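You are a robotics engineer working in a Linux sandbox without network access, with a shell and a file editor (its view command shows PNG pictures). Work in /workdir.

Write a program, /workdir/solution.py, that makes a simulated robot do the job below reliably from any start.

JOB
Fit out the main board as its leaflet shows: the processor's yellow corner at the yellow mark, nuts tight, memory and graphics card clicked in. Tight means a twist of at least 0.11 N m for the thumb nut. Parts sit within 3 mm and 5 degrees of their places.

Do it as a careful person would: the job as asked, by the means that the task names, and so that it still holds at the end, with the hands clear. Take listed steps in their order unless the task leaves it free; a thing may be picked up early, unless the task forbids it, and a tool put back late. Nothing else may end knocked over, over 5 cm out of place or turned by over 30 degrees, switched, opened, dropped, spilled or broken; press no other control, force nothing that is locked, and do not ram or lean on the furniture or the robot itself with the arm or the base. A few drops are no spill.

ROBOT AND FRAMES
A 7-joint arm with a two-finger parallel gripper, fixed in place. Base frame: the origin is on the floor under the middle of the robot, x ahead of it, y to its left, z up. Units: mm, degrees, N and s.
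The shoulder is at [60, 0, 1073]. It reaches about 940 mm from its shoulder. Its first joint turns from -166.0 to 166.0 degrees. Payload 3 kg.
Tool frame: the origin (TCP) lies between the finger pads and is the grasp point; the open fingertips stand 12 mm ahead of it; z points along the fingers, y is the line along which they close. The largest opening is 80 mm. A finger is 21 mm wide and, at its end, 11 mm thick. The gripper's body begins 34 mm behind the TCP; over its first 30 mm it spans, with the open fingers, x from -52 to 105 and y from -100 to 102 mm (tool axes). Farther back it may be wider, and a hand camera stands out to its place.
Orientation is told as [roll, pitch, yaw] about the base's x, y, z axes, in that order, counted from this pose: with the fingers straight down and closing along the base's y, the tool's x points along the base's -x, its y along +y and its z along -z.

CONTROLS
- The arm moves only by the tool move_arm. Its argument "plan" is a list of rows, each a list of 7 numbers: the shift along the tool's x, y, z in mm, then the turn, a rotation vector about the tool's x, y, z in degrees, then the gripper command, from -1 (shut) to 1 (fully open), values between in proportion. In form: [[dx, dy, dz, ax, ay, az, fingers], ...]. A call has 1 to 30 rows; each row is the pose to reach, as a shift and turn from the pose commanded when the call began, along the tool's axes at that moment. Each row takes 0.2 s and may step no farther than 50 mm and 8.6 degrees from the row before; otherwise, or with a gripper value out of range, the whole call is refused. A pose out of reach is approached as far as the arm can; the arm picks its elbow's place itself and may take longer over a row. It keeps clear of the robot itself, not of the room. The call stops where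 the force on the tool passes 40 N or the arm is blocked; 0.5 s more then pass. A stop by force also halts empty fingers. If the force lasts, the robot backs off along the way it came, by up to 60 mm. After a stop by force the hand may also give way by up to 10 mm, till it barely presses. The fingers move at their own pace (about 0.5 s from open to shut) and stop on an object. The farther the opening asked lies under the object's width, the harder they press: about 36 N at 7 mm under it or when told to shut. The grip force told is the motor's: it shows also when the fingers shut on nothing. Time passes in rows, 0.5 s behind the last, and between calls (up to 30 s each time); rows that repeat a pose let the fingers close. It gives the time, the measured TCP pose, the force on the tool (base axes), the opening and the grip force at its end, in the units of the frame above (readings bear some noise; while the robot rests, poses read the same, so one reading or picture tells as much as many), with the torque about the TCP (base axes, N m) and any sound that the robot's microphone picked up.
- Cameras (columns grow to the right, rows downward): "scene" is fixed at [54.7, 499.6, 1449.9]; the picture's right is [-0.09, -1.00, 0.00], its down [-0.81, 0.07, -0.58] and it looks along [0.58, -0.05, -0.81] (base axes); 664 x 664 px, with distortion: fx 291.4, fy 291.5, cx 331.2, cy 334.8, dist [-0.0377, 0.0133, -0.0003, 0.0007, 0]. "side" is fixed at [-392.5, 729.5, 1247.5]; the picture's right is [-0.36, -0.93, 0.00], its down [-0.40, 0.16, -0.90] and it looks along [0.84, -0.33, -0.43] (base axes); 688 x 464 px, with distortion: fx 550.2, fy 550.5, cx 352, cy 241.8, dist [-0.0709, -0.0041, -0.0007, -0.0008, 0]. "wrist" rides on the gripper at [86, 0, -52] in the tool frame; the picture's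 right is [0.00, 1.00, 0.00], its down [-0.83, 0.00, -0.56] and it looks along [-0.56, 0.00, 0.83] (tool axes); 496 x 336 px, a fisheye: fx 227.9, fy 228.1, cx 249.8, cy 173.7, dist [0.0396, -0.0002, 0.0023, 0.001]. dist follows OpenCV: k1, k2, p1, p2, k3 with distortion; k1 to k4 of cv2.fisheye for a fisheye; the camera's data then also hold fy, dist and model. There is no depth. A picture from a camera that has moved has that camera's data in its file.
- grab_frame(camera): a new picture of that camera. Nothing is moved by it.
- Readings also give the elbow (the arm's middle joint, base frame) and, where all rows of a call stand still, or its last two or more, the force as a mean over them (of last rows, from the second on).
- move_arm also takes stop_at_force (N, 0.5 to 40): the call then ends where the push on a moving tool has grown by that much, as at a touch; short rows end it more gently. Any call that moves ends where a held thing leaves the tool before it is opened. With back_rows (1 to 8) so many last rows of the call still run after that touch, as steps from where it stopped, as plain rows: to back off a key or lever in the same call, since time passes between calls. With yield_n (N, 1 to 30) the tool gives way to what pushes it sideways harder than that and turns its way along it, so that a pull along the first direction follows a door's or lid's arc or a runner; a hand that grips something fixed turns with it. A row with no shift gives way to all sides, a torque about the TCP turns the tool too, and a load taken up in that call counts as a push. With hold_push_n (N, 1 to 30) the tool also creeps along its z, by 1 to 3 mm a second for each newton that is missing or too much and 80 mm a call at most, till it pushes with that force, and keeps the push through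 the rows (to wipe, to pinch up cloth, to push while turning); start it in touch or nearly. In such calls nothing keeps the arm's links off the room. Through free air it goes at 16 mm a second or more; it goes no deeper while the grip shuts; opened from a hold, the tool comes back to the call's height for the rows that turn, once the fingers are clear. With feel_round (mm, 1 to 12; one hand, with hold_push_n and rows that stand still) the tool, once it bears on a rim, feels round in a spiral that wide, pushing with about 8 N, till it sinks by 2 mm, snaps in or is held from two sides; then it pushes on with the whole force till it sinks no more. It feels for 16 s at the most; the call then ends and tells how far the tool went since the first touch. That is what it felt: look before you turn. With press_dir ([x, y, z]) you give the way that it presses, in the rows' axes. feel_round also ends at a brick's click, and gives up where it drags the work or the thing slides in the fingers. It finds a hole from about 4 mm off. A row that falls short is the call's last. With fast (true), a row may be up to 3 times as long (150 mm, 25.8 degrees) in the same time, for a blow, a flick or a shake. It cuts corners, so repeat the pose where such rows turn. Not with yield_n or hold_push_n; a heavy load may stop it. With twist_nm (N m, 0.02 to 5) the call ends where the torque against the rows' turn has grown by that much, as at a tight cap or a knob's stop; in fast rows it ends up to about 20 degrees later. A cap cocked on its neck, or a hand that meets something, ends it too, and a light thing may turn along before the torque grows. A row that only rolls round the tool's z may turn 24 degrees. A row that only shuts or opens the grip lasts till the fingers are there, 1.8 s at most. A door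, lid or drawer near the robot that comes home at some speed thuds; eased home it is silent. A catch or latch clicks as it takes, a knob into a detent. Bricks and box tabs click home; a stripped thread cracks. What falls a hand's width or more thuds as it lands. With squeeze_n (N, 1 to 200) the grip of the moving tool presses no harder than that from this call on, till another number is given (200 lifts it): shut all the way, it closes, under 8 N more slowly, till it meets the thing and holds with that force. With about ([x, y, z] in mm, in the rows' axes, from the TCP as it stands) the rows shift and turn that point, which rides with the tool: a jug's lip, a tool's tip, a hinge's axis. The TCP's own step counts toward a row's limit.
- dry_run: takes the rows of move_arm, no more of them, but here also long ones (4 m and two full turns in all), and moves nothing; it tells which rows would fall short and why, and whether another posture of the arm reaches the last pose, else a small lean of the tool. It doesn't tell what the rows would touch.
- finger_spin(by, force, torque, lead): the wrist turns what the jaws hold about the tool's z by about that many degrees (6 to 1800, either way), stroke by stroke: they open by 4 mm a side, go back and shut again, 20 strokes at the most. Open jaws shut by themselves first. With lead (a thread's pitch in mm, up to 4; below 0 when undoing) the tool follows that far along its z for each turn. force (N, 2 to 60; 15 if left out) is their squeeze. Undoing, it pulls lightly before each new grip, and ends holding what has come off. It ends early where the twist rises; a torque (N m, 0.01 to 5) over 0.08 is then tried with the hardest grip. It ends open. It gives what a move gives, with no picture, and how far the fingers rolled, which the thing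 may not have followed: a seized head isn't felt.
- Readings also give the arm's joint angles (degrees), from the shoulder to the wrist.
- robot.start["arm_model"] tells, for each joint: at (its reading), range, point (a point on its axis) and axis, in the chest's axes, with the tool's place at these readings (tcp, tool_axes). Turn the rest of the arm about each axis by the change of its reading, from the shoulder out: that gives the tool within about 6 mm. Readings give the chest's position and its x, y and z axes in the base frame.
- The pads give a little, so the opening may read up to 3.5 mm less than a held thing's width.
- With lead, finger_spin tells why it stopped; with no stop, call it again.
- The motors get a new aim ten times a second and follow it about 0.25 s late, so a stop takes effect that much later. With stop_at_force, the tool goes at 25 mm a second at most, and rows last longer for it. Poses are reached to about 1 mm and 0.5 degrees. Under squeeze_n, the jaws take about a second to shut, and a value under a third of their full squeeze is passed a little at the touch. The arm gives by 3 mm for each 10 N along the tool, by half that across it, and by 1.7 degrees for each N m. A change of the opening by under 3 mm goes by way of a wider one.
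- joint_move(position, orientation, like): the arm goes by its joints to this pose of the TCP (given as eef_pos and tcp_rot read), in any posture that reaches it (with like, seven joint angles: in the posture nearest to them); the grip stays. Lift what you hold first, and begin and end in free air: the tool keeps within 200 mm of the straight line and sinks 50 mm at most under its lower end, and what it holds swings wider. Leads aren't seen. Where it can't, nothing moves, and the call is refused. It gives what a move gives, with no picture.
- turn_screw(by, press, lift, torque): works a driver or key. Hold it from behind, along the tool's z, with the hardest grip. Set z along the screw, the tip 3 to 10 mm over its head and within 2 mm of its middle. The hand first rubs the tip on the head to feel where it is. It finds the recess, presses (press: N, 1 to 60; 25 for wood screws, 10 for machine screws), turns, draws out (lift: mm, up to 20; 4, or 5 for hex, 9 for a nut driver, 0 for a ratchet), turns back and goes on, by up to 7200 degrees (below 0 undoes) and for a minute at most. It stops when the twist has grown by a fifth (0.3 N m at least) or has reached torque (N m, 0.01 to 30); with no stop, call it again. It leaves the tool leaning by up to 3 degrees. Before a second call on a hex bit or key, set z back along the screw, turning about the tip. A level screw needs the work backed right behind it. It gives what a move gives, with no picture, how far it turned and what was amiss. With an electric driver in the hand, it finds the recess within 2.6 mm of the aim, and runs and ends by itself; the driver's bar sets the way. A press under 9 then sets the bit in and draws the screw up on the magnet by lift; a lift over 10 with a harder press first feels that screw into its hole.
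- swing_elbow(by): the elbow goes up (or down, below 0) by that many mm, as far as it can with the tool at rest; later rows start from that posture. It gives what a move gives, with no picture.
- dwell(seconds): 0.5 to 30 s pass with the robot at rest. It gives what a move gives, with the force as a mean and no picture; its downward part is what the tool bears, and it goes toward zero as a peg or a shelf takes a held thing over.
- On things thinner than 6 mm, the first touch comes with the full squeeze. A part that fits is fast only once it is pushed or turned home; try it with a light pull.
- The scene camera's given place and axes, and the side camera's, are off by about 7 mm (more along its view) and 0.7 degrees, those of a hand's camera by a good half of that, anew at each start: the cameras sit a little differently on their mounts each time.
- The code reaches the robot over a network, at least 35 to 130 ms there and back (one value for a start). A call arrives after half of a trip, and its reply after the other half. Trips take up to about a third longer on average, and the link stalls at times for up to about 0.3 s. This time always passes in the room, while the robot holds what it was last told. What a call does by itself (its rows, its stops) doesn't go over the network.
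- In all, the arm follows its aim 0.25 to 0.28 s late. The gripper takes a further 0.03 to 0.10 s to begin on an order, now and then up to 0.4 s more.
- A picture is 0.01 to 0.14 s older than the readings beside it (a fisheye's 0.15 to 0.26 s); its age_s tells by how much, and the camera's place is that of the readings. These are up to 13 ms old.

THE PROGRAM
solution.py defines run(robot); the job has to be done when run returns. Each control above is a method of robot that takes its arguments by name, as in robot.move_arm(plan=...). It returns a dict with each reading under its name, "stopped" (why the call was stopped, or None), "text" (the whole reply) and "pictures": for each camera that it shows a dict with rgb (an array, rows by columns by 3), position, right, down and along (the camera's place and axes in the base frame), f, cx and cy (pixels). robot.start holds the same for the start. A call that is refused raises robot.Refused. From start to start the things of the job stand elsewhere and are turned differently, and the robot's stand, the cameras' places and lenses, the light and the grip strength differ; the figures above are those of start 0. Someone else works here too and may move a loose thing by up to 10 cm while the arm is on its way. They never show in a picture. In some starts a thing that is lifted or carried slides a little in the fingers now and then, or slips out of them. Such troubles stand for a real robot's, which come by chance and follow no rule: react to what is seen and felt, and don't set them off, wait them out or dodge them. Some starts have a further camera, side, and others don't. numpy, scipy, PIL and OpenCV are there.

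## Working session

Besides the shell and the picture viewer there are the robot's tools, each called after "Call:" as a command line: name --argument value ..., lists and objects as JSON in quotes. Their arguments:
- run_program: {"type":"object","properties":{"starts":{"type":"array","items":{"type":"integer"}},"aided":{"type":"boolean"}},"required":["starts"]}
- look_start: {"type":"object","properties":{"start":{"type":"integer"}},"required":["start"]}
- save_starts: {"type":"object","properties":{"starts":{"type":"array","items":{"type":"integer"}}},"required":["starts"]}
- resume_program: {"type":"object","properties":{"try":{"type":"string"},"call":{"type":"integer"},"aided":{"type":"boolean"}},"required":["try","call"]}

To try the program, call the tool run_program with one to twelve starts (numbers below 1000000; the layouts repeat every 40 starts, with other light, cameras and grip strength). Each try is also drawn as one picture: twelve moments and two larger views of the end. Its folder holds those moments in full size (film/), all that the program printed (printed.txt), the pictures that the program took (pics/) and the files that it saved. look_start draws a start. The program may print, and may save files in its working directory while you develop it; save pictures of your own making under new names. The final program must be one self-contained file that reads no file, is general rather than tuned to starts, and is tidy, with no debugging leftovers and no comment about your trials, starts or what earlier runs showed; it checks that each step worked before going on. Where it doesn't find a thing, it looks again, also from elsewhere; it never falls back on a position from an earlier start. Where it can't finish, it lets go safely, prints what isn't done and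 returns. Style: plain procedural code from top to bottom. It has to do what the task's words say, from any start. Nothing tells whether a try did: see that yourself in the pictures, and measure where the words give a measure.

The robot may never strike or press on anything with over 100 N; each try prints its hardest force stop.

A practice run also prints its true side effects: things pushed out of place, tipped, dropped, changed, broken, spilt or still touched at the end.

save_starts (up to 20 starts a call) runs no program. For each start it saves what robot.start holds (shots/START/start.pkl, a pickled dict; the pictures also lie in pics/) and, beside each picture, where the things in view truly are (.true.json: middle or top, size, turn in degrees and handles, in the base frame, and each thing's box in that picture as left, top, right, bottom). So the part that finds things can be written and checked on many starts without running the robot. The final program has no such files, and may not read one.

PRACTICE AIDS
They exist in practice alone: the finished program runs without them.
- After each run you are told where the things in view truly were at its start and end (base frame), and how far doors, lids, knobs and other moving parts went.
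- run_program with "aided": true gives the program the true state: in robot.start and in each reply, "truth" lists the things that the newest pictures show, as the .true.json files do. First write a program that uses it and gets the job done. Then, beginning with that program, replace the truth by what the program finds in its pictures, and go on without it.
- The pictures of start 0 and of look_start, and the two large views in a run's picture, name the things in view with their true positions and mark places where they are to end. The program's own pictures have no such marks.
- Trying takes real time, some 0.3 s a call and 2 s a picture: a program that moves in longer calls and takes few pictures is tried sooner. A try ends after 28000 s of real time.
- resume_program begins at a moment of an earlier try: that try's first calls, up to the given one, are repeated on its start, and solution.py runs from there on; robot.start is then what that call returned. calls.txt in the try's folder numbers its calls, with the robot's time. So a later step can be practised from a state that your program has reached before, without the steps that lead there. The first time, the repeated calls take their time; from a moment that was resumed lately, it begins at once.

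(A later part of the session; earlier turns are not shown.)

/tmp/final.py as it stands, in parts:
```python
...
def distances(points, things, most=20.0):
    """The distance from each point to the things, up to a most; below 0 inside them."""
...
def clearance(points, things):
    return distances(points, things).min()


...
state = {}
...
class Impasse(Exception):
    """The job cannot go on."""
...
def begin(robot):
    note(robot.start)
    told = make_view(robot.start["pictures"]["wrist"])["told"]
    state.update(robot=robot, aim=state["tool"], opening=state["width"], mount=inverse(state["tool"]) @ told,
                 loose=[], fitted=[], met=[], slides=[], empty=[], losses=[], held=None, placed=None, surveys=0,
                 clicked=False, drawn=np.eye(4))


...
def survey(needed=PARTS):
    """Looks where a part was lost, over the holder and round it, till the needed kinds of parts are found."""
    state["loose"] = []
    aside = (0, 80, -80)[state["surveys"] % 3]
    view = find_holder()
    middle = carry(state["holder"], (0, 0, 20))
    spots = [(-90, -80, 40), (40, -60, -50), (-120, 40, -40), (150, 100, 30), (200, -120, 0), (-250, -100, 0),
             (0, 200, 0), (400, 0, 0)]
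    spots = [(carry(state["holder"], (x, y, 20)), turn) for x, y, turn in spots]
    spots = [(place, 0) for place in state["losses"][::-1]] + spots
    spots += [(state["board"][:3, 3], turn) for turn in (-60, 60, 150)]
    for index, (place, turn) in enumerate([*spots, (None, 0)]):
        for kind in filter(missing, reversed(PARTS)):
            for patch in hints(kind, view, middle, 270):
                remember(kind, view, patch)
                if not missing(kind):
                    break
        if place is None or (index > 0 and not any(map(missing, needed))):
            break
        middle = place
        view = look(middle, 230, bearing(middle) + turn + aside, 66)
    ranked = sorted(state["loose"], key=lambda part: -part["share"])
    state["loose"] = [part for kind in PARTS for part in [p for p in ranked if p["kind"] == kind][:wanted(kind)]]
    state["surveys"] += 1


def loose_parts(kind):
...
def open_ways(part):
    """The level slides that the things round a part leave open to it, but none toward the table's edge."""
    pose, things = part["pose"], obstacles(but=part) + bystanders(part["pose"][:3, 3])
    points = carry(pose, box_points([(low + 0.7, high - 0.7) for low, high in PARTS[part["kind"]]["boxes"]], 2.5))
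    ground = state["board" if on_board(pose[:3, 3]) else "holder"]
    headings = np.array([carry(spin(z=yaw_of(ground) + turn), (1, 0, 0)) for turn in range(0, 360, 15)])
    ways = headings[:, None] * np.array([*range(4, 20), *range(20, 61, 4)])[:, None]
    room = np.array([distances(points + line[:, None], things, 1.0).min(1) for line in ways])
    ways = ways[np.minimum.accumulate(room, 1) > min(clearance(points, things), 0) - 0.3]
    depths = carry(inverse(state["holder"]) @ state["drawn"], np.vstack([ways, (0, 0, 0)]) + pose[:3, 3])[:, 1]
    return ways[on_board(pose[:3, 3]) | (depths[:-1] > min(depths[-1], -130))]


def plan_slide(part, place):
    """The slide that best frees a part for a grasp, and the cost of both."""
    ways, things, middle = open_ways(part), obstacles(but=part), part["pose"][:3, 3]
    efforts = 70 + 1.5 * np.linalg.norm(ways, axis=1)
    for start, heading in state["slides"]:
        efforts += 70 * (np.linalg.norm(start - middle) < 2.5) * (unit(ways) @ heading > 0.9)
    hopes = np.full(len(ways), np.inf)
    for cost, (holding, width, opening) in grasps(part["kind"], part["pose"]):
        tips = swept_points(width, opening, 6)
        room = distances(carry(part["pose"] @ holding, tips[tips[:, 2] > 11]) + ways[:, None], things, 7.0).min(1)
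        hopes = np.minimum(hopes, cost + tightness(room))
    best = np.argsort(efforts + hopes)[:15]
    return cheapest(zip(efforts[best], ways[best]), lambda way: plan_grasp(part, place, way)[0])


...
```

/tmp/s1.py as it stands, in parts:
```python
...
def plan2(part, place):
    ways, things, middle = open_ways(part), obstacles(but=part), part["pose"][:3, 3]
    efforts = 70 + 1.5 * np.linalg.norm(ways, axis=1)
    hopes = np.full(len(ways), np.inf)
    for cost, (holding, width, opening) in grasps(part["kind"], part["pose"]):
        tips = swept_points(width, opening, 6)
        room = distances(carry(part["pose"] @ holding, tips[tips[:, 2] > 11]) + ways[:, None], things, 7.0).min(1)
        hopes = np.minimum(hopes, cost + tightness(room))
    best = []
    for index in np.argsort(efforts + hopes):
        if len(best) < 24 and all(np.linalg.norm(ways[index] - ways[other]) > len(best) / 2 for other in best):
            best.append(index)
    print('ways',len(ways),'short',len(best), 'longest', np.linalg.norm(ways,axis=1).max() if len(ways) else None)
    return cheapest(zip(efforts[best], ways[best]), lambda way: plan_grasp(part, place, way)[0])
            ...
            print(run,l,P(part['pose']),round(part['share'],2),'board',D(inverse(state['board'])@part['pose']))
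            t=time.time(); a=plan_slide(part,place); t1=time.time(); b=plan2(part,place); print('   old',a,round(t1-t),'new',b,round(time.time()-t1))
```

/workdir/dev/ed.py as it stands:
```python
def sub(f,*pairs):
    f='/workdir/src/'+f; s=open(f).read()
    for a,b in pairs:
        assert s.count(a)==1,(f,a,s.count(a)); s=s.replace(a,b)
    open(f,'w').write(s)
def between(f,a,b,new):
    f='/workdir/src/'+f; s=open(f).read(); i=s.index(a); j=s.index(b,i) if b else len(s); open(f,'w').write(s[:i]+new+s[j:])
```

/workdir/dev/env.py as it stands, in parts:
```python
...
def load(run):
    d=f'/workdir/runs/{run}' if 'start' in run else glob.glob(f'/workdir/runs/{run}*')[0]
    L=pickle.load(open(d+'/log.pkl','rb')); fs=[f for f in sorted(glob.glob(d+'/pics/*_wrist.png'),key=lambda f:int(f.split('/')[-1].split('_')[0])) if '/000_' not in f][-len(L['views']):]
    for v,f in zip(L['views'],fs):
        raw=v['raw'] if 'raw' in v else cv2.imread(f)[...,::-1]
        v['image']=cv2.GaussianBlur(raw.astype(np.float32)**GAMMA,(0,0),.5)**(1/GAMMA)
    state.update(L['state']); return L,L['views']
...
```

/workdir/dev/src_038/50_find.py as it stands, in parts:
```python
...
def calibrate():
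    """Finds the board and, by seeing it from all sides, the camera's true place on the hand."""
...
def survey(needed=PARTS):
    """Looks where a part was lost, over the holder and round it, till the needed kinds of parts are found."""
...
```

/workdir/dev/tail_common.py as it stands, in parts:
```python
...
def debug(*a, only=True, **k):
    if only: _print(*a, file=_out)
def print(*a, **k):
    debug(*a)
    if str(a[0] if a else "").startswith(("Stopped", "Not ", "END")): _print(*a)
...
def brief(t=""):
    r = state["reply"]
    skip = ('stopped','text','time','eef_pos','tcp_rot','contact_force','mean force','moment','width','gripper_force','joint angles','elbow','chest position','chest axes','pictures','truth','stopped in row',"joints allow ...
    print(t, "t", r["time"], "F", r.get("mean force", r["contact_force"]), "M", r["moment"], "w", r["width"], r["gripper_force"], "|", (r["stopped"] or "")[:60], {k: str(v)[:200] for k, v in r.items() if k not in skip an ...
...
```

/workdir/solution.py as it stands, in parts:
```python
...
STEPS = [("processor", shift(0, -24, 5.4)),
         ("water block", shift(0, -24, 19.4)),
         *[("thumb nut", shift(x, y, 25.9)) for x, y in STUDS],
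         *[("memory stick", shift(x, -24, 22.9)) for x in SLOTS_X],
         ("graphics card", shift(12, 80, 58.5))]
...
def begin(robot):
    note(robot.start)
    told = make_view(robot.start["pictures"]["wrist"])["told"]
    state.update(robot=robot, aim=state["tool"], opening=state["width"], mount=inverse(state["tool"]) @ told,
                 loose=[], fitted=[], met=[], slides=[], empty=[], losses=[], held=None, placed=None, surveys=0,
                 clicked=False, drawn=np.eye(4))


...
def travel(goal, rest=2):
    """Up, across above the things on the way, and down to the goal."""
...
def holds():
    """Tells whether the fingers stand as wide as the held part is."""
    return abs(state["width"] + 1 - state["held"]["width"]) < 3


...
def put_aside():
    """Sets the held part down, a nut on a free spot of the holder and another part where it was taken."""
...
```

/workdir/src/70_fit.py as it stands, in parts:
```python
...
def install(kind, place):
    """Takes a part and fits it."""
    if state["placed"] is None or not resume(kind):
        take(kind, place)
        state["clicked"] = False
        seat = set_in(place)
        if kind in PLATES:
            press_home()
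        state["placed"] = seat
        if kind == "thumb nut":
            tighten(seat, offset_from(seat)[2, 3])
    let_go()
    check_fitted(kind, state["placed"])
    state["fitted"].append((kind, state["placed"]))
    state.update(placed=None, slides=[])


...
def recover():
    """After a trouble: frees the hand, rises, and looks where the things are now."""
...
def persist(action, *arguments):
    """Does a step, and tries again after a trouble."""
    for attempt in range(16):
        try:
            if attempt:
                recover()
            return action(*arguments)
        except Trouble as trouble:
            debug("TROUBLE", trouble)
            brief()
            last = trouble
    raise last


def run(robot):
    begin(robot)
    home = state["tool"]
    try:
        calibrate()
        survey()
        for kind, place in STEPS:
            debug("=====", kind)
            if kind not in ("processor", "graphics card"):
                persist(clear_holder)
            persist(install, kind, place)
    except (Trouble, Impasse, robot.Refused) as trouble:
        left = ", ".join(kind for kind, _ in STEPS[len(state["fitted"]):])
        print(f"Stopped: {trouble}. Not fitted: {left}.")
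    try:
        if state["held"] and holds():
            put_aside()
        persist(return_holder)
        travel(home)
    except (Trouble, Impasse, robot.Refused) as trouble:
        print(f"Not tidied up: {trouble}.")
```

```bash
cd /workdir; python3 - <<'EOF'
exec(open('/workdir/dev/ed.py').read())
sub('62_slide.py',
("""    ways = headings[:, None] * np.array([*range(4, 20), *range(20, 61, 4)])[:, None]
    room = np.array([distances(points + line[:, None], things, 1.0).min(1) for line in ways])
    ways = ways[np.minimum.accumulate(room, 1) > min(clearance(points, things), 0) - 0.3]
""","""    lengths = np.array([*range(4, 20), *range(20, 61, 4)])
    ways = headings[:, None] * lengths[:, None]
    room = np.array([distances(points + line[:, None], things, 1.0).min(1) for line in ways])
    room += np.minimum(0.3 + lengths / 10, 1.8)  # a thing that is grazed only steers the part aside
    ways = ways[np.minimum.accumulate(room, 1) > min(clearance(points, things), 0)]
"""),
("""    best = np.argsort(efforts + hopes)[:15]
""","""    best = []
    for index in np.argsort(efforts + hopes):
        if len(best) < 20 and all(np.linalg.norm(ways[index] - ways[other]) > len(best) / 2 for other in best):
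            best.append(index)
"""))
sub('50_find.py',
("""    state["loose"] = []
    aside =""","""    if state["searches"] > 5:
        raise Impasse("a part is not seen clearly, from whichever side")
    state["loose"] = []
    aside ="""),
("""    state["surveys"] += 1
""","""    state["surveys"] += 1
    state["searches"] += place is None  # these took every view
"""))
sub('40_motion.py',
("""held=None, placed=None, surveys=0,
                 clicked=False,""","""held=None, placed=None, surveys=0,
                 searches=0, clicked=False,"""))
sub('70_fit.py',
("""    state.update(placed=None, slides=[])""","""    state.update(placed=None, slides=[], searches=0)"""),
('''    """Does a step, and tries again after a trouble."""
    for attempt in range(16):
        try:
            if attempt:
                recover()
            return action(*arguments)
        except Trouble as trouble:
            debug("TROUBLE", trouble)
            brief()
            last = trouble
    raise last
''','''    """Does a step, and tries again after a trouble, unless the same one keeps coming."""
    troubles = []
    while len(troubles) < 16 and not (len(troubles) > 6 and len(set(troubles[-7:])) == 1):
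        try:
            if troubles:
                recover()
            return action(*arguments)
        except Trouble as trouble:
            debug("TROUBLE", trouble)
            brief()
            troubles.append(str(trouble))
    raise Impasse(troubles[-1])
'''))
EOF
python3 dev/strip.py /tmp/final.py
python3 - <<'EOF'
s=open('/tmp/s1.py').read()
s=s.replace("t=time.time(); a=plan_slide(part,place); t1=time.time(); b=plan2(part,place); print('   old',a,round(t1-t),'new',b,round(time.time()-t1))","t=time.time(); print('  ',len(open_ways(part)),plan_slide(part,place),round(time.time()-t)); break")
open('/tmp/s2.py','w').write(s)
EOF
(timeout 120 python3 -u /tmp/s2.py 334 > /tmp/a.txt 2>&1 &) ; timeout 120 python3 -u /tmp/s2.py 337 > /tmp/b.txt 2>&1; sleep 3; cat /tmp/a.txt /tmp/b.txt
```

```text
unused top: []
lines 2025 longest 120 over 120: 0
334 direct 1175 slide 1250.6144218659215 (525.08 329.42 781.33 | yaw -106.32 tilt 89.24) 0.58 board (64.26 -45.56 14.55 | -1.61 89.25 -4.16)
   64 (np.float64(297.7779636708316), array([-50.31,  13.17,   0.  ])) 39
337 direct 1014 slide 1090.326557222179 (606.61 231.09 780.96 | yaw -35.29 tilt 96.42) 0.49 board (65.83 -19.06 13.96 | 2.43 96.40 2.47)
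   45 (np.float64(300.8323795968592), array([27.63, 39.25,  0.  ])) 40
```

```bash
cd /workdir; python3 - <<'EOF'
exec(open('/workdir/dev/ed.py').read())
sub('50_find.py',('''if state["searches"] > 5:''','''if state["searches"] > 7:'''))
between('70_fit.py','def run(robot):',None,'''def fit_all():
    calibrate()
    survey()
    for kind, place in STEPS:
        debug("=====", kind)
        if kind not in ("processor", "graphics card"):
            persist(clear_holder)
        persist(install, kind, place)


def tidy_up():
    if state["held"] and holds():
        put_aside()
    persist(return_holder)


def run(robot):
    begin(robot)
    home = state["tool"]
    for name, stage in (("Fitting", fit_all), ("Tidying up", tidy_up), ("Withdrawing", lambda: travel(home))):
        try:
            stage()
        except (Trouble, Impasse, robot.Refused) as trouble:
            print(f"{name} stopped: {trouble}.")
    left = [kind for kind, _ in STEPS[len(state["fitted"]):]]
    print(f"Not fitted: {', '.join(left)}." if left else "All parts are fitted.")
''')
EOF
python3 dev/strip.py; cp solution.py dev/final_039.py; rm -rf dev/src_039; cp -r src dev/src_039; tail -60 solution.py; df -h /workdir | tail -1
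```

```text
unused top: []
lines 2030 longest 120 over 120: 0
def recover():
    """After a trouble: frees the hand, rises, and looks where the things are now."""
    where, lost = state["tool"][:3, 3], state["held"] is not None and not holds()
    if lost:
        place = STEPS[len(state["fitted"])][1]
        if state["held"]["kind"] == "thumb nut" and np.hypot(*carry(inverse(state["board"] @ place), where)[:2]) < 15:
            state["placed"] = place  # it may have dropped onto its stud
        state.update(held=None, empty=[], losses=state["losses"][-1:] + [np.r_[where[:2], BOARD_Z]])
    if not state["held"]:
        set_fingers(max(state["opening"], state["width"] + 5))
    move(raised(state["aim"], max(CLEAR_Z + 20 - where[2], 0)), step=8)
    unwind()
    check_board()
    if state["held"]:
        state["held"]["troubles"] += 1
        if state["held"]["troubles"] > 1:
            put_aside()
    if not state["held"] and state["placed"] is None and len(state["fitted"]) < len(STEPS):
        set_fingers(80)
        survey([STEPS[len(state["fitted"])][0]])


def persist(action, *arguments):
    """Does a step, and tries again after a trouble, unless the same one keeps coming."""
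    troubles = []
    while len(troubles) < 16 and not (len(troubles) > 6 and len(set(troubles[-7:])) == 1):
        try:
            if troubles:
                recover()
            return action(*arguments)
        except Trouble as trouble:
            troubles.append(str(trouble))
    raise Impasse(troubles[-1])


def fit_all():
    calibrate()
    survey()
    for kind, place in STEPS:
        if kind not in ("processor", "graphics card"):
            persist(clear_holder)
        persist(install, kind, place)


def tidy_up():
    if state["held"] and holds():
        put_aside()
    persist(return_holder)


def run(robot):
    begin(robot)
    home = state["tool"]
    for name, stage in (("Fitting", fit_all), ("Tidying up", tidy_up), ("Withdrawing", lambda: travel(home))):
        try:
            stage()
        except (Trouble, Impasse, robot.Refused) as trouble:
            print(f"{name} stopped: {trouble}.")
    left = [kind for kind, _ in STEPS[len(state["fitted"]):]]
    print(f"Not fitted: {', '.join(left)}." if left else "All parts are fitted.")
/dev/vda        252G  5.2G   77G   7% /
```

Call:
run_program --starts '[426,427,428,429,430,431,432,433,434,435,436,437]'

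```text
start 426: the program ran to its end; ended at 1453 s after 366 calls; force stops 0; side effects: none; picture: runs/039_start426/film.png
truly, at the start (base frame, mm): main board middle [641.0, 488.0, 765.0], turned -149.0 degrees; processor middle [370.0, 525.0, 760.0], turned -45.0 degrees; water block middle [444.0, 621.0, 767.0], turned -45.0 degrees; thumb nut middle [349.0, 799.0, 753.0], turned 72.0 degrees; thumb nut middle [271.0, 730.0, 753.0], turned 172.0 degrees; thumb nut middle [288.0, 555.0, 762.0], turned -85.0 degrees; thumb nut middle [252.0, 563.0, 753.0], turned -45.0 degrees; memory stick middle [339.0, 719.0, 769.0], turned -45.0 degrees; memory stick middle [374.0, 684.0, 769.0], turned -45.0 degrees; graphics card middle [494.0, 737.0, 805.0], turned -45.0 degrees
truly, at the end (base frame, mm): main board middle [605.0, 461.0, 765.0], turned -145.0 degrees; processor middle [591.0, 480.0, 773.0], turned -145.0 degrees; water block middle [591.0, 480.0, 787.0], turned 35.0 degrees; thumb nut middle [646.0, 471.0, 794.0], turned 167.0 degrees; thumb nut middle [537.0, 489.0, 794.0], turned 12.0 degrees; thumb nut middle [601.0, 534.0, 794.0], turned -85.0 degrees; thumb nut middle [582.0, 426.0, 794.0], turned -65.0 degrees; memory stick middle [535.0, 440.0, 790.0], turned -145.0 degrees; memory stick middle [648.0, 520.0, 790.0], turned -145.0 degrees; graphics card middle [643.0, 389.0, 826.0], turned -145.0 degrees
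All parts are fitted.

start 427: the program ran to its end; ended at 1372 s after 349 calls; force stops 0; side effects: none; picture: runs/039_start427/film.png
truly, at the start (base frame, mm): main board middle [541.0, 309.0, 765.0], turned -69.0 degrees; processor middle [334.0, 419.0, 760.0], turned -45.0 degrees; water block middle [406.0, 553.0, 766.0], turned 134.0 degrees; thumb nut middle [170.0, 561.0, 753.0], turned 74.0 degrees; thumb nut middle [119.0, 544.0, 753.0], turned 171.0 degrees; thumb nut middle [191.0, 454.0, 753.0], turned 131.0 degrees; thumb nut middle [245.0, 435.0, 753.0], turned -154.0 degrees; memory stick middle [304.0, 613.0, 769.0], turned -45.0 degrees; memory stick middle [339.0, 577.0, 769.0], turned -45.0 degrees; graphics card middle [459.0, 631.0, 805.0], turned -45.0 degrees; keycap middle [662.0, 92.0, 746.0], turned -50.0 degrees; keycap middle [701.0, 131.0, 746.0], turned -39.0 degrees; keycap middle [699.0, 55.0, 746.0], turned -42.0 degrees
truly, at the end (base frame, mm): main board middle [540.0, 308.0, 765.0], turned -68.0 degrees; processor middle [518.0, 299.0, 773.0], turned -68.0 degrees; water block middle [517.0, 300.0, 787.0], turned 112.0 degrees; thumb nut middle [495.0, 249.0, 794.0], turned -34.0 degrees; thumb nut middle [568.0, 278.0, 794.0], turned 24.0 degrees; thumb nut middle [467.0, 321.0, 794.0], turned -3.0 degrees; thumb nut middle [539.0, 350.0, 794.0], turned 175.0 degrees; memory stick middle [543.0, 236.0, 790.0], turned -68.0 degrees; memory stick middle [492.0, 364.0, 790.0], turned -68.0 degrees; graphics card middle [618.0, 328.0, 826.0], turned -68.0 degrees; keycap middle [662.0, 92.0, 746.0], turned -50.0 degrees; keycap middle [701.0, 131.0, 746.0], turned -39.0 degrees; keycap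 middle [699.0, 55.0, 746.0], turned -42.0 degrees
All parts are fitted.

start 428: the program ran to its end; ended at 1328 s after 361 calls; force stops 0; side effects: none; picture: runs/039_start428/film.png
truly, at the start (base frame, mm): main board middle [723.0, 344.0, 765.0], turned 57.0 degrees; processor middle [442.0, 443.0, 760.0], turned -45.0 degrees; water block middle [561.0, 504.0, 762.0], turned -23.0 degrees; thumb nut middle [240.0, 517.0, 753.0], turned -60.0 degrees; thumb nut middle [340.0, 618.0, 753.0], turned -133.0 degrees; thumb nut middle [391.0, 524.0, 762.0], turned 129.0 degrees; thumb nut middle [421.0, 507.0, 762.0], turned -66.0 degrees; memory stick middle [411.0, 637.0, 769.0], turned -45.0 degrees; memory stick middle [446.0, 601.0, 769.0], turned -45.0 degrees; graphics card middle [566.0, 655.0, 805.0], turned -45.0 degrees
truly, at the end (base frame, mm): main board middle [696.0, 313.0, 765.0], turned 54.0 degrees; processor middle [715.0, 299.0, 773.0], turned 54.0 degrees; water block middle [715.0, 299.0, 787.0], turned -126.0 degrees; thumb nut middle [769.0, 308.0, 794.0], turned 177.0 degrees; thumb nut middle [661.0, 291.0, 794.0], turned 94.0 degrees; thumb nut middle [706.0, 354.0, 794.0], turned 103.0 degrees; thumb nut middle [724.0, 245.0, 794.0], turned -153.0 degrees; memory stick middle [756.0, 355.0, 790.0], turned 54.0 degrees; memory stick middle [675.0, 244.0, 790.0], turned 54.0 degrees; graphics card middle [637.0, 369.0, 826.0], turned 54.0 degrees
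All parts are fitted.

start 429: the program ran to its end; ended at 1635 s after 476 calls; force stops 0; side effects: none; picture: runs/039_start429/film.png
truly, at the start (base frame, mm): main board middle [726.0, 351.0, 765.0], turned -172.0 degrees; processor middle [483.0, 450.0, 760.0], turned -43.0 degrees; water block middle [526.0, 528.0, 765.0], turned -133.0 degrees; thumb nut middle [291.0, 593.0, 753.0], turned 81.0 degrees; thumb nut middle [424.0, 585.0, 762.0], turned 43.0 degrees; thumb nut middle [408.0, 481.0, 762.0], turned 174.0 degrees; thumb nut middle [408.0, 401.0, 753.0], turned -124.0 degrees; memory stick middle [444.0, 642.0, 769.0], turned -43.0 degrees; memory stick middle [481.0, 609.0, 769.0], turned -43.0 degrees; graphics card middle [599.0, 666.0, 805.0], turned -43.0 degrees; arcade stick case middle [214.0, 794.0, 786.0], turned -45.0 degrees; parts holder middle [520.0, 579.0, 759.0], turned -43.0 degrees
truly, at the end (base frame, mm): main board middle [687.0, 321.0, 765.0], turned -164.0 degrees; processor middle [681.0, 344.0, 773.0], turned -164.0 degrees; water block middle [681.0, 345.0, 787.0], turned -164.0 degrees; thumb nut middle [633.0, 371.0, 794.0], turned -91.0 degrees; thumb nut middle [729.0, 317.0, 794.0], turned -153.0 degrees; thumb nut middle [654.0, 296.0, 794.0], turned 142.0 degrees; thumb nut middle [708.0, 393.0, 794.0], turned 126.0 degrees; memory stick middle [615.0, 326.0, 790.0], turned -164.0 degrees; memory stick middle [747.0, 363.0, 790.0], turned -164.0 degrees; graphics card middle [699.0, 241.0, 826.0], turned -164.0 degrees; arcade stick case middle [214.0, 794.0, 786.0], turned -45.0 degrees; parts holder middle [518.0, 581.0, 759.0], turned -43.0 degrees
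All parts are fitted.

start 430: the program ran to its end; ended at 1467 s after 374 calls; force stops 0; side effects: none; picture: runs/039_start430/film.png
truly, at the start (base frame, mm): main board middle [655.0, 367.0, 765.0], turned 119.0 degrees; processor middle [422.0, 475.0, 760.0], turned -43.0 degrees; water block middle [492.0, 574.0, 767.0], turned -43.0 degrees; thumb nut middle [249.0, 501.0, 753.0], turned 58.0 degrees; thumb nut middle [395.0, 561.0, 762.0], turned -159.0 degrees; thumb nut middle [359.0, 428.0, 753.0], turned 50.0 degrees; thumb nut middle [412.0, 530.0, 762.0], turned -101.0 degrees; memory stick middle [383.0, 667.0, 769.0], turned -43.0 degrees; memory stick middle [419.0, 633.0, 769.0], turned -43.0 degrees; graphics card middle [537.0, 692.0, 805.0], turned -43.0 degrees; keycap middle [697.0, 127.0, 746.0], turned -50.0 degrees; keycap middle [734.0, 91.0, 746.0], turned -42.0 degrees; keycap middle [736.0, 166.0, 746.0], turned -39.0 degrees; keycap middle [773.0, 129.0, 746.0], turned -45.0 degrees
truly, at the end (base frame, mm): main board middle [653.0, 366.0, 765.0], turned 119.0 degrees; processor middle [674.0, 378.0, 773.0], turned 120.0 degrees; water block middle [673.0, 378.0, 787.0], turned -61.0 degrees; thumb nut middle [621.0, 393.0, 794.0], turned -48.0 degrees; thumb nut middle [689.0, 431.0, 794.0], turned 115.0 degrees; thumb nut middle [727.0, 363.0, 794.0], turned -44.0 degrees; thumb nut middle [659.0, 325.0, 794.0], turned -150.0 degrees; memory stick middle [640.0, 438.0, 790.0], turned 119.0 degrees; memory stick middle [708.0, 317.0, 790.0], turned 119.0 degrees; graphics card middle [578.0, 336.0, 826.0], turned 120.0 degrees; keycap middle [697.0, 127.0, 746.0], turned -50.0 degrees; keycap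 middle [734.0, 91.0, 746.0], turned -42.0 degrees; keycap middle [736.0, 166.0, 746.0], turned -39.0 degrees
All parts are fitted.

start 431: the program ran to its end; ended at 1681 s after 412 calls; force stops 2, the hardest at 40 N; side effects: none; picture: runs/039_start431/film.png
truly, at the start (base frame, mm): main board middle [556.0, 423.0, 765.0], turned -67.0 degrees; processor middle [310.0, 554.0, 760.0], turned -37.0 degrees; water block middle [388.0, 651.0, 767.0], turned 150.0 degrees; thumb nut middle [139.0, 586.0, 753.0], turned 34.0 degrees; thumb nut middle [160.0, 656.0, 762.0], turned -141.0 degrees; thumb nut middle [279.0, 582.0, 762.0], turned -123.0 degrees; thumb nut middle [272.0, 640.0, 762.0], turned -103.0 degrees; memory stick middle [252.0, 741.0, 769.0], turned -37.0 degrees; memory stick middle [292.0, 711.0, 769.0], turned -37.0 degrees; graphics card middle [403.0, 781.0, 805.0], turned -37.0 degrees; parts holder middle [334.0, 686.0, 759.0], turned -37.0 degrees
truly, at the end (base frame, mm): main board middle [553.0, 423.0, 765.0], turned -67.0 degrees; processor middle [531.0, 414.0, 773.0], turned -67.0 degrees; water block middle [531.0, 414.0, 787.0], turned 113.0 degrees; thumb nut middle [552.0, 465.0, 794.0], turned -33.0 degrees; thumb nut middle [511.0, 362.0, 794.0], turned 104.0 degrees; thumb nut middle [582.0, 393.0, 794.0], turned 53.0 degrees; thumb nut middle [480.0, 434.0, 794.0], turned 134.0 degrees; memory stick middle [558.0, 350.0, 790.0], turned -67.0 degrees; memory stick middle [504.0, 477.0, 790.0], turned -67.0 degrees; graphics card middle [631.0, 445.0, 826.0], turned -67.0 degrees; parts holder middle [329.0, 681.0, 759.0], turned -38.0 degrees
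All parts are fitted.

start 432: the program ran to its end; ended at 1588 s after 430 calls; force stops 0; side effects: none; picture: runs/039_start432/film.png
truly, at the start (base frame, mm): main board middle [523.0, 359.0, 765.0], turned 75.0 degrees; processor middle [337.0, 501.0, 760.0], turned -44.0 degrees; water block middle [409.0, 597.0, 767.0], turned -44.0 degrees; thumb nut middle [239.0, 594.0, 762.0], turned -130.0 degrees; thumb nut middle [120.0, 637.0, 753.0], turned 9.0 degrees; thumb nut middle [289.0, 569.0, 762.0], turned -46.0 degrees; thumb nut middle [233.0, 502.0, 753.0], turned -106.0 degrees; memory stick middle [303.0, 694.0, 769.0], turned -44.0 degrees; memory stick middle [338.0, 659.0, 769.0], turned -44.0 degrees; graphics card middle [458.0, 714.0, 805.0], turned -44.0 degrees; keycap middle [591.0, 163.0, 746.0], turned -50.0 degrees; keycap middle [628.0, 126.0, 746.0], turned -42.0 degrees; keycap middle [630.0, 202.0, 746.0], turned -39.0 degrees; keycap middle [667.0, 165.0, 746.0], turned -45.0 degrees; keycap middle [669.0, 240.0, 746.0], turned -50.0 degrees
truly, at the end (base frame, mm): main board middle [520.0, 358.0, 765.0], turned 75.0 degrees; processor middle [543.0, 352.0, 773.0], turned 75.0 degrees; water block middle [543.0, 353.0, 787.0], turned -106.0 degrees; thumb nut middle [571.0, 304.0, 794.0], turned -173.0 degrees; thumb nut middle [495.0, 325.0, 794.0], turned -108.0 degrees; thumb nut middle [591.0, 379.0, 794.0], turned -96.0 degrees; thumb nut middle [516.0, 400.0, 794.0], turned -117.0 degrees; memory stick middle [562.0, 419.0, 790.0], turned 75.0 degrees; memory stick middle [525.0, 285.0, 790.0], turned 75.0 degrees; graphics card middle [445.0, 390.0, 826.0], turned 75.0 degrees; keycap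 middle [591.0, 163.0, 746.0], turned -50.0 degrees; keycap middle [628.0, 126.0, 746.0], turned -42.0 degrees; keycap middle [630.0, 202.0, 746.0], turned -39.0 degrees; keycap middle [667.0, 165.0, 746.0], turned -45.0 degrees; keycap middle [669.0, 240.0, 746.0], turned -50.0 degrees
All parts are fitted.

start 433: the program ran to its end; ended at 1411 s after 342 calls; force stops 0; side effects: none; picture: runs/039_start433/film.png
truly, at the start (base frame, mm): main board middle [563.0, 262.0, 765.0], turned 1.0 degrees; processor middle [308.0, 386.0, 760.0], turned -47.0 degrees; water block middle [385.0, 479.0, 767.0], turned -47.0 degrees; thumb nut middle [203.0, 462.0, 762.0], turned 62.0 degrees; thumb nut middle [182.0, 575.0, 753.0], turned 45.0 degrees; thumb nut middle [234.0, 433.0, 762.0], turned 48.0 degrees; thumb nut middle [257.0, 459.0, 762.0], turned 51.0 degrees; memory stick middle [283.0, 580.0, 769.0], turned -47.0 degrees; memory stick middle [317.0, 544.0, 769.0], turned -47.0 degrees; graphics card middle [439.0, 593.0, 805.0], turned -47.0 degrees; arcade stick case middle [73.0, 723.0, 786.0], turned -45.0 degrees; parts holder middle [354.0, 512.0, 759.0], turned -47.0 degrees
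truly, at the end (base frame, mm): main board middle [561.0, 262.0, 765.0], turned 0.0 degrees; processor middle [562.0, 238.0, 773.0], turned 0.0 degrees; water block middle [561.0, 237.0, 787.0], turned 0.0 degrees; thumb nut middle [600.0, 277.0, 794.0], turned 66.0 degrees; thumb nut middle [522.0, 277.0, 794.0], turned -126.0 degrees; thumb nut middle [600.0, 199.0, 794.0], turned 55.0 degrees; thumb nut middle [522.0, 199.0, 794.0], turned -1.0 degrees; memory stick middle [631.0, 238.0, 790.0], turned 0.0 degrees; memory stick middle [492.0, 237.0, 790.0], turned 0.0 degrees; graphics card middle [572.0, 342.0, 826.0], turned 0.0 degrees; arcade stick case middle [73.0, 723.0, 786.0], turned -45.0 degrees; parts holder middle [354.0, 512.0, 759.0], turned -47.0 degrees
All parts are fitted.

start 434: the program ran to its end; ended at 1757 s after 477 calls; force stops 0; side effects: none; picture: runs/039_start434/film.png
truly, at the start (base frame, mm): main board middle [625.0, 374.0, 765.0], turned -50.0 degrees; processor middle [433.0, 488.0, 760.0], turned -41.0 degrees; water block middle [554.0, 577.0, 762.0], turned -37.0 degrees; thumb nut middle [218.0, 617.0, 753.0], turned -57.0 degrees; thumb nut middle [252.0, 641.0, 753.0], turned -101.0 degrees; thumb nut middle [401.0, 568.0, 762.0], turned -23.0 degrees; thumb nut middle [292.0, 669.0, 753.0], turned 32.0 degrees; memory stick middle [388.0, 678.0, 769.0], turned -41.0 degrees; memory stick middle [426.0, 646.0, 769.0], turned -41.0 degrees; graphics card middle [542.0, 707.0, 805.0], turned -41.0 degrees; keycap middle [733.0, 163.0, 746.0], turned -50.0 degrees; keycap middle [771.0, 202.0, 746.0], turned -39.0 degrees; keycap middle [769.0, 126.0, 746.0], turned -42.0 degrees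; keycap middle [810.0, 240.0, 746.0], turned -50.0 degrees; parts holder middle [466.0, 618.0, 759.0], turned -41.0 degrees; keycap middle [808.0, 165.0, 746.0], turned -45.0 degrees
truly, at the end (base frame, mm): main board middle [624.0, 374.0, 765.0], turned -50.0 degrees; processor middle [605.0, 358.0, 773.0], turned -50.0 degrees; water block middle [606.0, 358.0, 787.0], turned -50.0 degrees; thumb nut middle [601.0, 303.0, 794.0], turned -177.0 degrees; thumb nut middle [610.0, 413.0, 794.0], turned 145.0 degrees; thumb nut middle [550.0, 363.0, 794.0], turned -125.0 degrees; thumb nut middle [660.0, 354.0, 794.0], turned -116.0 degrees; memory stick middle [650.0, 305.0, 790.0], turned -50.0 degrees; memory stick middle [561.0, 411.0, 790.0], turned -50.0 degrees; graphics card middle [544.0, 625.0, 784.0], turned -42.0 degrees; keycap middle [733.0, 163.0, 746.0], turned -50.0 degrees; keycap middle [771.0, 202.0, 746.0], turned -39.0 degrees; keycap middle [769.0, 126.0, 746.0], turned -42.0 degrees; keycap middle [810.0, 240.0, 746.0], turned -50.0 degrees; parts holder middle [464.0, 619.0, 759.0], turned -41.0 degrees; keycap middle [808.0, 165.0, 746.0], turned -45.0 degrees
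Fitting stopped: the graphics card cannot be raised where it lies.
Not fitted: graphics card.

start 435: the program ran to its end; ended at 1479 s after 381 calls; force stops 0; side effects: none; picture: runs/039_start435/film.png
truly, at the start (base frame, mm): main board middle [579.0, 548.0, 765.0], turned 39.0 degrees; processor middle [299.0, 596.0, 760.0], turned -45.0 degrees; water block middle [429.0, 674.0, 762.0], turned 149.0 degrees; thumb nut middle [190.0, 811.0, 753.0], turned 129.0 degrees; thumb nut middle [123.0, 713.0, 753.0], turned -79.0 degrees; thumb nut middle [237.0, 590.0, 753.0], turned 43.0 degrees; thumb nut middle [279.0, 654.0, 762.0], turned 145.0 degrees; memory stick middle [268.0, 790.0, 769.0], turned -45.0 degrees; memory stick middle [304.0, 754.0, 769.0], turned -45.0 degrees; graphics card middle [424.0, 807.0, 805.0], turned -45.0 degrees; keycap middle [626.0, 269.0, 746.0], turned -50.0 degrees; keycap middle [663.0, 232.0, 746.0], turned -42.0 degrees; keycap middle [665.0, 308.0, 746.0], turned -39.0 degrees; keycap middle [702.0, 271.0, 746.0], turned -45.0 degrees; keycap middle [704.0, 346.0, 746.0], turned -50.0 degrees
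truly, at the end (base frame, mm): main board middle [547.0, 516.0, 765.0], turned 39.0 degrees; processor middle [562.0, 497.0, 773.0], turned 39.0 degrees; water block middle [563.0, 498.0, 787.0], turned -141.0 degrees; thumb nut middle [508.0, 503.0, 794.0], turned -10.0 degrees; thumb nut middle [568.0, 552.0, 794.0], turned -156.0 degrees; thumb nut middle [617.0, 491.0, 794.0], turned -72.0 degrees; thumb nut middle [556.0, 442.0, 794.0], turned 93.0 degrees; memory stick middle [616.0, 540.0, 790.0], turned 39.0 degrees; memory stick middle [509.0, 454.0, 790.0], turned 39.0 degrees; graphics card middle [505.0, 585.0, 826.0], turned 39.0 degrees; keycap middle [626.0, 269.0, 746.0], turned -50.0 degrees; keycap middle [663.0, 232.0, 746.0], turned -42.0 degrees; keycap middle [665.0, 308.0, 746.0], turned -39.0 degrees; keycap middle [702.0, 271.0, 746.0], turned -45.0 degrees; keycap middle [704.0, 346.0, 746.0], turned -50.0 degrees
All parts are fitted.

start 436: the program ran to its end; ended at 1423 s after 344 calls; force stops 0; side effects: none; picture: runs/039_start436/film.png
truly, at the start (base frame, mm): main board middle [680.0, 324.0, 765.0], turned 47.0 degrees; processor middle [392.0, 523.0, 760.0], turned -42.0 degrees; water block middle [502.0, 501.0, 755.0], turned 109.0 degrees; thumb nut middle [311.0, 602.0, 762.0], turned -49.0 degrees; thumb nut middle [291.0, 518.0, 753.0], turned 169.0 degrees; thumb nut middle [302.0, 567.0, 762.0], turned -132.0 degrees; thumb nut middle [353.0, 601.0, 762.0], turned -50.0 degrees; memory stick middle [353.0, 715.0, 769.0], turned -42.0 degrees; memory stick middle [390.0, 681.0, 769.0], turned -42.0 degrees; graphics card middle [507.0, 739.0, 805.0], turned -42.0 degrees; parts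 holder middle [429.0, 652.0, 759.0], turned -42.0 degrees
truly, at the end (base frame, mm): main board middle [678.0, 324.0, 765.0], turned 46.0 degrees; processor middle [696.0, 307.0, 773.0], turned 46.0 degrees; water block middle [696.0, 307.0, 787.0], turned 47.0 degrees; thumb nut middle [641.0, 306.0, 794.0], turned 146.0 degrees; thumb nut middle [697.0, 252.0, 794.0], turned 96.0 degrees; thumb nut middle [694.0, 362.0, 794.0], turned -145.0 degrees; thumb nut middle [751.0, 308.0, 794.0], turned 172.0 degrees; memory stick middle [743.0, 357.0, 790.0], turned 46.0 degrees; memory stick middle [648.0, 257.0, 790.0], turned 46.0 degrees; graphics card middle [627.0, 387.0, 826.0], turned 46.0 degrees; parts holder middle [427.0, 654.0, 759.0], turned -43.0 degrees
All parts are fitted.

start 437: the program ran to its end; ended at 1394 s after 315 calls; force stops 0; side effects: none; picture: runs/039_start437/film.png
truly, at the start (base frame, mm): main board middle [617.0, 308.0, 765.0], turned 172.0 degrees; processor middle [354.0, 435.0, 760.0], turned -44.0 degrees; water block middle [464.0, 517.0, 765.0], turned -83.0 degrees; thumb nut middle [215.0, 552.0, 762.0], turned -45.0 degrees; thumb nut middle [219.0, 466.0, 753.0], turned 69.0 degrees; thumb nut middle [341.0, 505.0, 762.0], turned 132.0 degrees; thumb nut middle [249.0, 437.0, 753.0], turned 159.0 degrees; memory stick middle [319.0, 628.0, 769.0], turned -44.0 degrees; memory stick middle [355.0, 593.0, 769.0], turned -44.0 degrees; graphics card middle [474.0, 649.0, 805.0], turned -44.0 degrees; parts holder middle [393.0, 563.0, 759.0], turned -44.0 degrees; arcade stick case middle [108.0, 759.0, 786.0], turned -45.0 degrees
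truly, at the end (base frame, mm): main board middle [614.0, 309.0, 765.0], turned 173.0 degrees; processor middle [618.0, 332.0, 773.0], turned 173.0 degrees; water block middle [617.0, 333.0, 787.0], turned 173.0 degrees; thumb nut middle [584.0, 376.0, 794.0], turned -129.0 degrees; thumb nut middle [574.0, 299.0, 794.0], turned 13.0 degrees; thumb nut middle [651.0, 289.0, 794.0], turned 130.0 degrees; thumb nut middle [661.0, 366.0, 794.0], turned 84.0 degrees; memory stick middle [549.0, 341.0, 790.0], turned 173.0 degrees; memory stick middle [686.0, 324.0, 790.0], turned 172.0 degrees; graphics card middle [593.0, 230.0, 826.0], turned 173.0 degrees; parts holder middle [393.0, 564.0, 759.0], turned -44.0 degrees; arcade stick case middle [108.0, 759.0, 786.0], turned -45.0 degrees
All parts are fitted.
```

View /workdir/runs/039_start434/film.png

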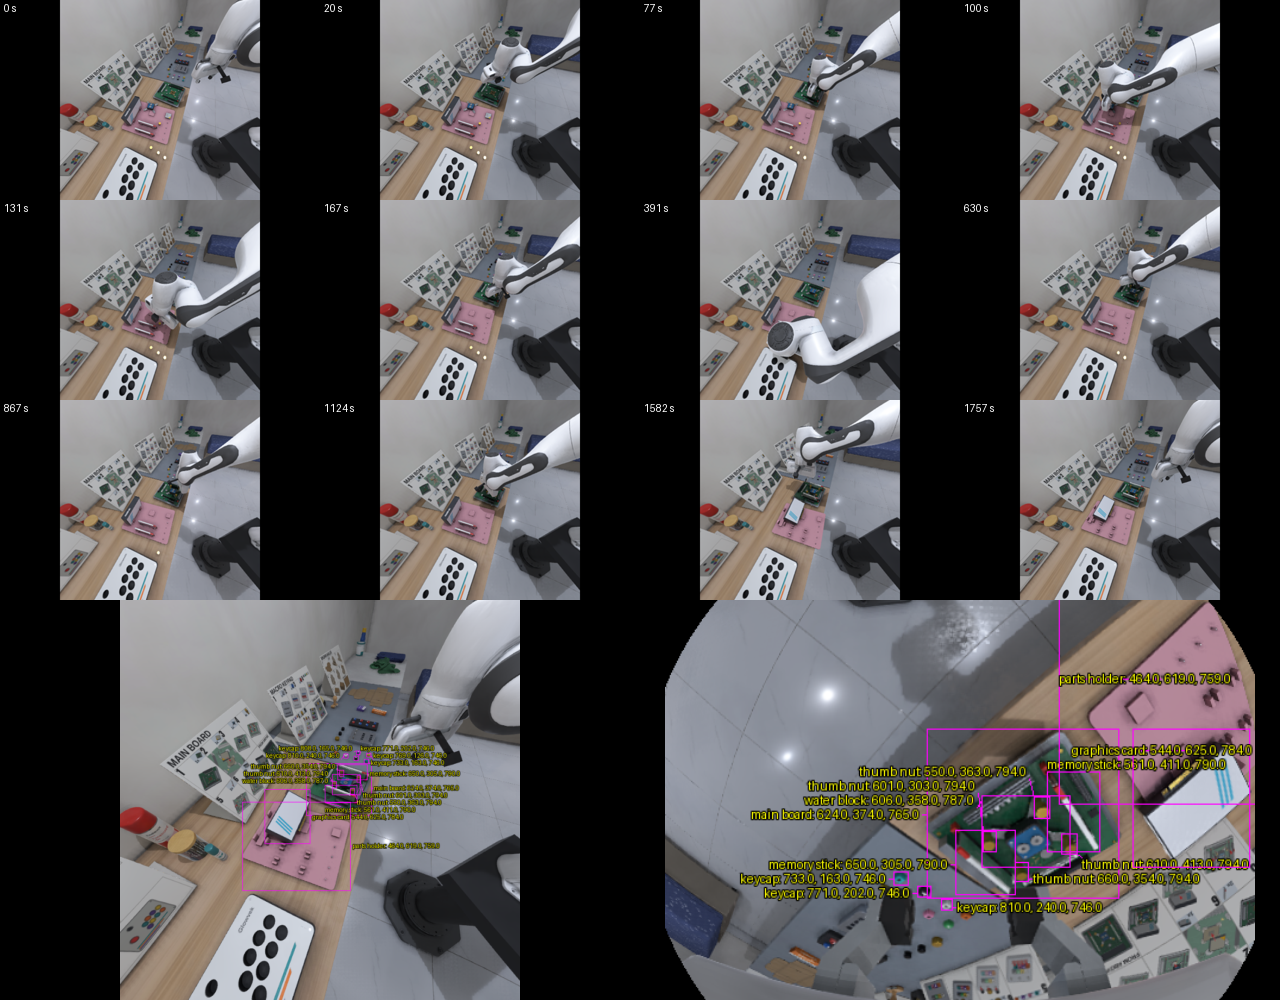

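```bash
cd /workdir; ls runs/039_start434 runs/039_start434/film; head -5 runs/039_start434/calls.txt | cut -c1-300; ls runs/039_start434/pics | grep png | tail -70 | tr '\n' ' '; for d in runs/039_*; do echo $d $(grep -a -c -i -E "left the|thud" $d/calls.txt); done
```

```text
runs/039_start434:
calls.txt
film
film.png
pics
printed.txt
solution.py

runs/039_start434/film:
00_0s.png
01_20s.png
02_77s.png
03_100s.png
04_131s.png
05_167s.png
06_391s.png
07_630s.png
08_867s.png
09_1124s.png
10_1582s.png
11_1757s.png
1 0.1 s grab_frame
2 3.3 s move_arm
3 3.3 s grab_frame
4 8.4 s move_arm
5 8.4 s grab_frame
248_wrist.png 256_wrist.png 259_wrist.png 261_wrist.png 264_wrist.png 272_wrist.png 279_wrist.png 283_wrist.png 288_wrist.png 294_wrist.png 300_wrist.png 305_wrist.png 312_wrist.png 316_wrist.png 318_wrist.png 321_wrist.png 330_wrist.png 333_wrist.png 340_wrist.png 342_wrist.png 345_wrist.png 354_wrist.png 356_wrist.png 363_wrist.png 365_wrist.png 377_wrist.png 380_wrist.png 391_wrist.png 394_wrist.png 396_wrist.png 398_wrist.png 401_wrist.png 404_wrist.png 408_wrist.png 411_wrist.png 414_wrist.png 416_wrist.png 419_wrist.png 422_wrist.png 426_wrist.png 429_wrist.png 431_wrist.png 433_wrist.png 436_wrist.png 440_wrist.png 444_wrist.png 447_wrist.png 449_wrist.png 451_wrist.png 454_wrist.png 457_wrist.png 461_wrist.png 464_wrist.png 467_wrist.png 469_wrist.png 472_wrist.png 475_wrist.png 479_wrist.png 482_wrist.png 484_wrist.png 486_wrist.png 489_wrist.png 493_wrist.png 497_wrist.png 500_wrist.png 502_wrist.png 504_wrist.png 507_wrist.png 510_wrist.png 512_wrist.png runs/039_start426 0
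runs/039_start427 0
runs/039_start428 0
runs/039_start429 0
runs/039_start430 0
runs/039_start431 0
runs/039_start432 0
runs/039_start433 0
runs/039_start434 0
runs/039_start435 0
runs/039_start436 0
runs/039_start437 0
```

```bash
cd /workdir; sed -n 325,385p runs/039_start434/calls.txt | tr '\n' ';'; echo; cat dev/mont.py; python3 - <<'EOF'
import cv2,numpy as np,json
ids=[356,363,365,377,380,391,394,396,398,401,404,408]
ims=[]
for i in ids:
    im=cv2.imread(f'/workdir/runs/039_start434/pics/{i}_wrist.png'); cv2.putText(im,str(i),(5,20),0,0.7,(0,255,255),2); ims.append(im)
    j=json.load(open(f'/workdir/runs/039_start434/pics/{i}_wrist.json')); print(i,j['position'])
cv2.imwrite('/tmp/m434.png',np.vstack([np.hstack(ims[k:k+3]) for k in range(0,12,3)]))
EOF
```

```text
325 1269.8 s grab_frame;326 1274.9 s move_arm;327 1277.9 s move_arm;328 1279.8 s move_arm;329 1282.4 s move_arm;330 1284.4 s move_arm;331 1286.4 s move_arm;332 1287.6 s move_arm;333 1292.2 s move_arm;334 1293.3 s move_arm;335 1294.9 s move_arm;336 1298.6 s move_arm;337 1298.7 s grab_frame;338 1300.6 s move_arm;339 1303.7 s move_arm;340 1303.7 s grab_frame;341 1305.8 s move_arm;342 1308.4 s move_arm;343 1310.4 s move_arm;344 1311.6 s move_arm;345 1313.6 s move_arm;346 1316.7 s move_arm;347 1317.9 s move_arm;348 1318.7 s move_arm;349 1322.5 s move_arm;350 1322.6 s grab_frame;351 1324.0 s move_arm;352 1327.6 s move_arm;353 1327.7 s grab_frame;354 1344.8 s move_arm;355 1344.8 s grab_frame;356 1349.4 s move_arm;357 1349.5 s grab_frame;358 1355.0 s move_arm;359 1357.8 s move_arm;360 1357.8 s grab_frame;361 1370.9 s move_arm;362 1373.0 s move_arm;363 1373.1 s grab_frame;364 1378.1 s move_arm;365 1378.9 s move_arm;366 1382.5 s move_arm;367 1382.6 s grab_frame;368 1383.6 s move_arm;369 1387.2 s move_arm;370 1387.3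 s grab_frame;371 1404.7 s move_arm;372 1404.8 s grab_frame;373 1408.2 s move_arm;374 1408.2 s grab_frame;375 1413.7 s move_arm;376 1416.5 s move_arm;377 1416.5 s grab_frame;378 1429.0 s move_arm;379 1431.2 s move_arm;380 1431.2 s grab_frame;381 1436.4 s move_arm;382 1437.2 s move_arm;383 1440.8 s move_arm;384 1440.8 s grab_frame;385 1441.9 s move_arm;
import sys,cv2,numpy as np
def mont(files,cols,scale,out='/tmp/m.png',crop=None):
    ims=[]
    for f in files:
        im=cv2.imread(f) if isinstance(f,str) else f
        if crop: im=im[crop[1]:crop[3],crop[0]:crop[2]]
        im=cv2.resize(im,None,fx=scale,fy=scale,interpolation=cv2.INTER_CUBIC if scale>=1 else cv2.INTER_AREA)
        if isinstance(f,str): cv2.putText(im,f.split('/')[-1][:-4],(4,14),0,0.5,(0,255,255),1)
        ims.append(im)
    H=max(i.shape[0] for i in ims);W=max(i.shape[1] for i in ims)
    ims=[np.pad(i,((0,H-i.shape[0]),(0,W-i.shape[1]),(0,0))) for i in ims]
    while len(ims)%cols: ims.append(ims[0]*0)
    cv2.imwrite(out,np.vstack([np.hstack(ims[i:i+cols]) for i in range(0,len(ims),cols)]))
if __name__=='__main__':
    mont(sys.argv[3:],int(sys.argv[1]),float(sys.argv[2]))
356 [583.3, 249.6, 870.5]
363 [582.2, 249.0, 898.8]
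365 [411.4, 533.2, 1063.6]
377 [401.4, 624.4, 926.7]
380 [421.2, 708.0, 932.9]
391 [556.9, 328.2, 989.6]
394 [369.4, 488.2, 1063.1]
396 [716.4, 360.1, 974.2]
398 [405.3, 544.3, 901.1]
401 [504.2, 658.5, 900.5]
404 [369.4, 485.5, 1062.1]
408 [557.2, 329.4, 989.5]
```

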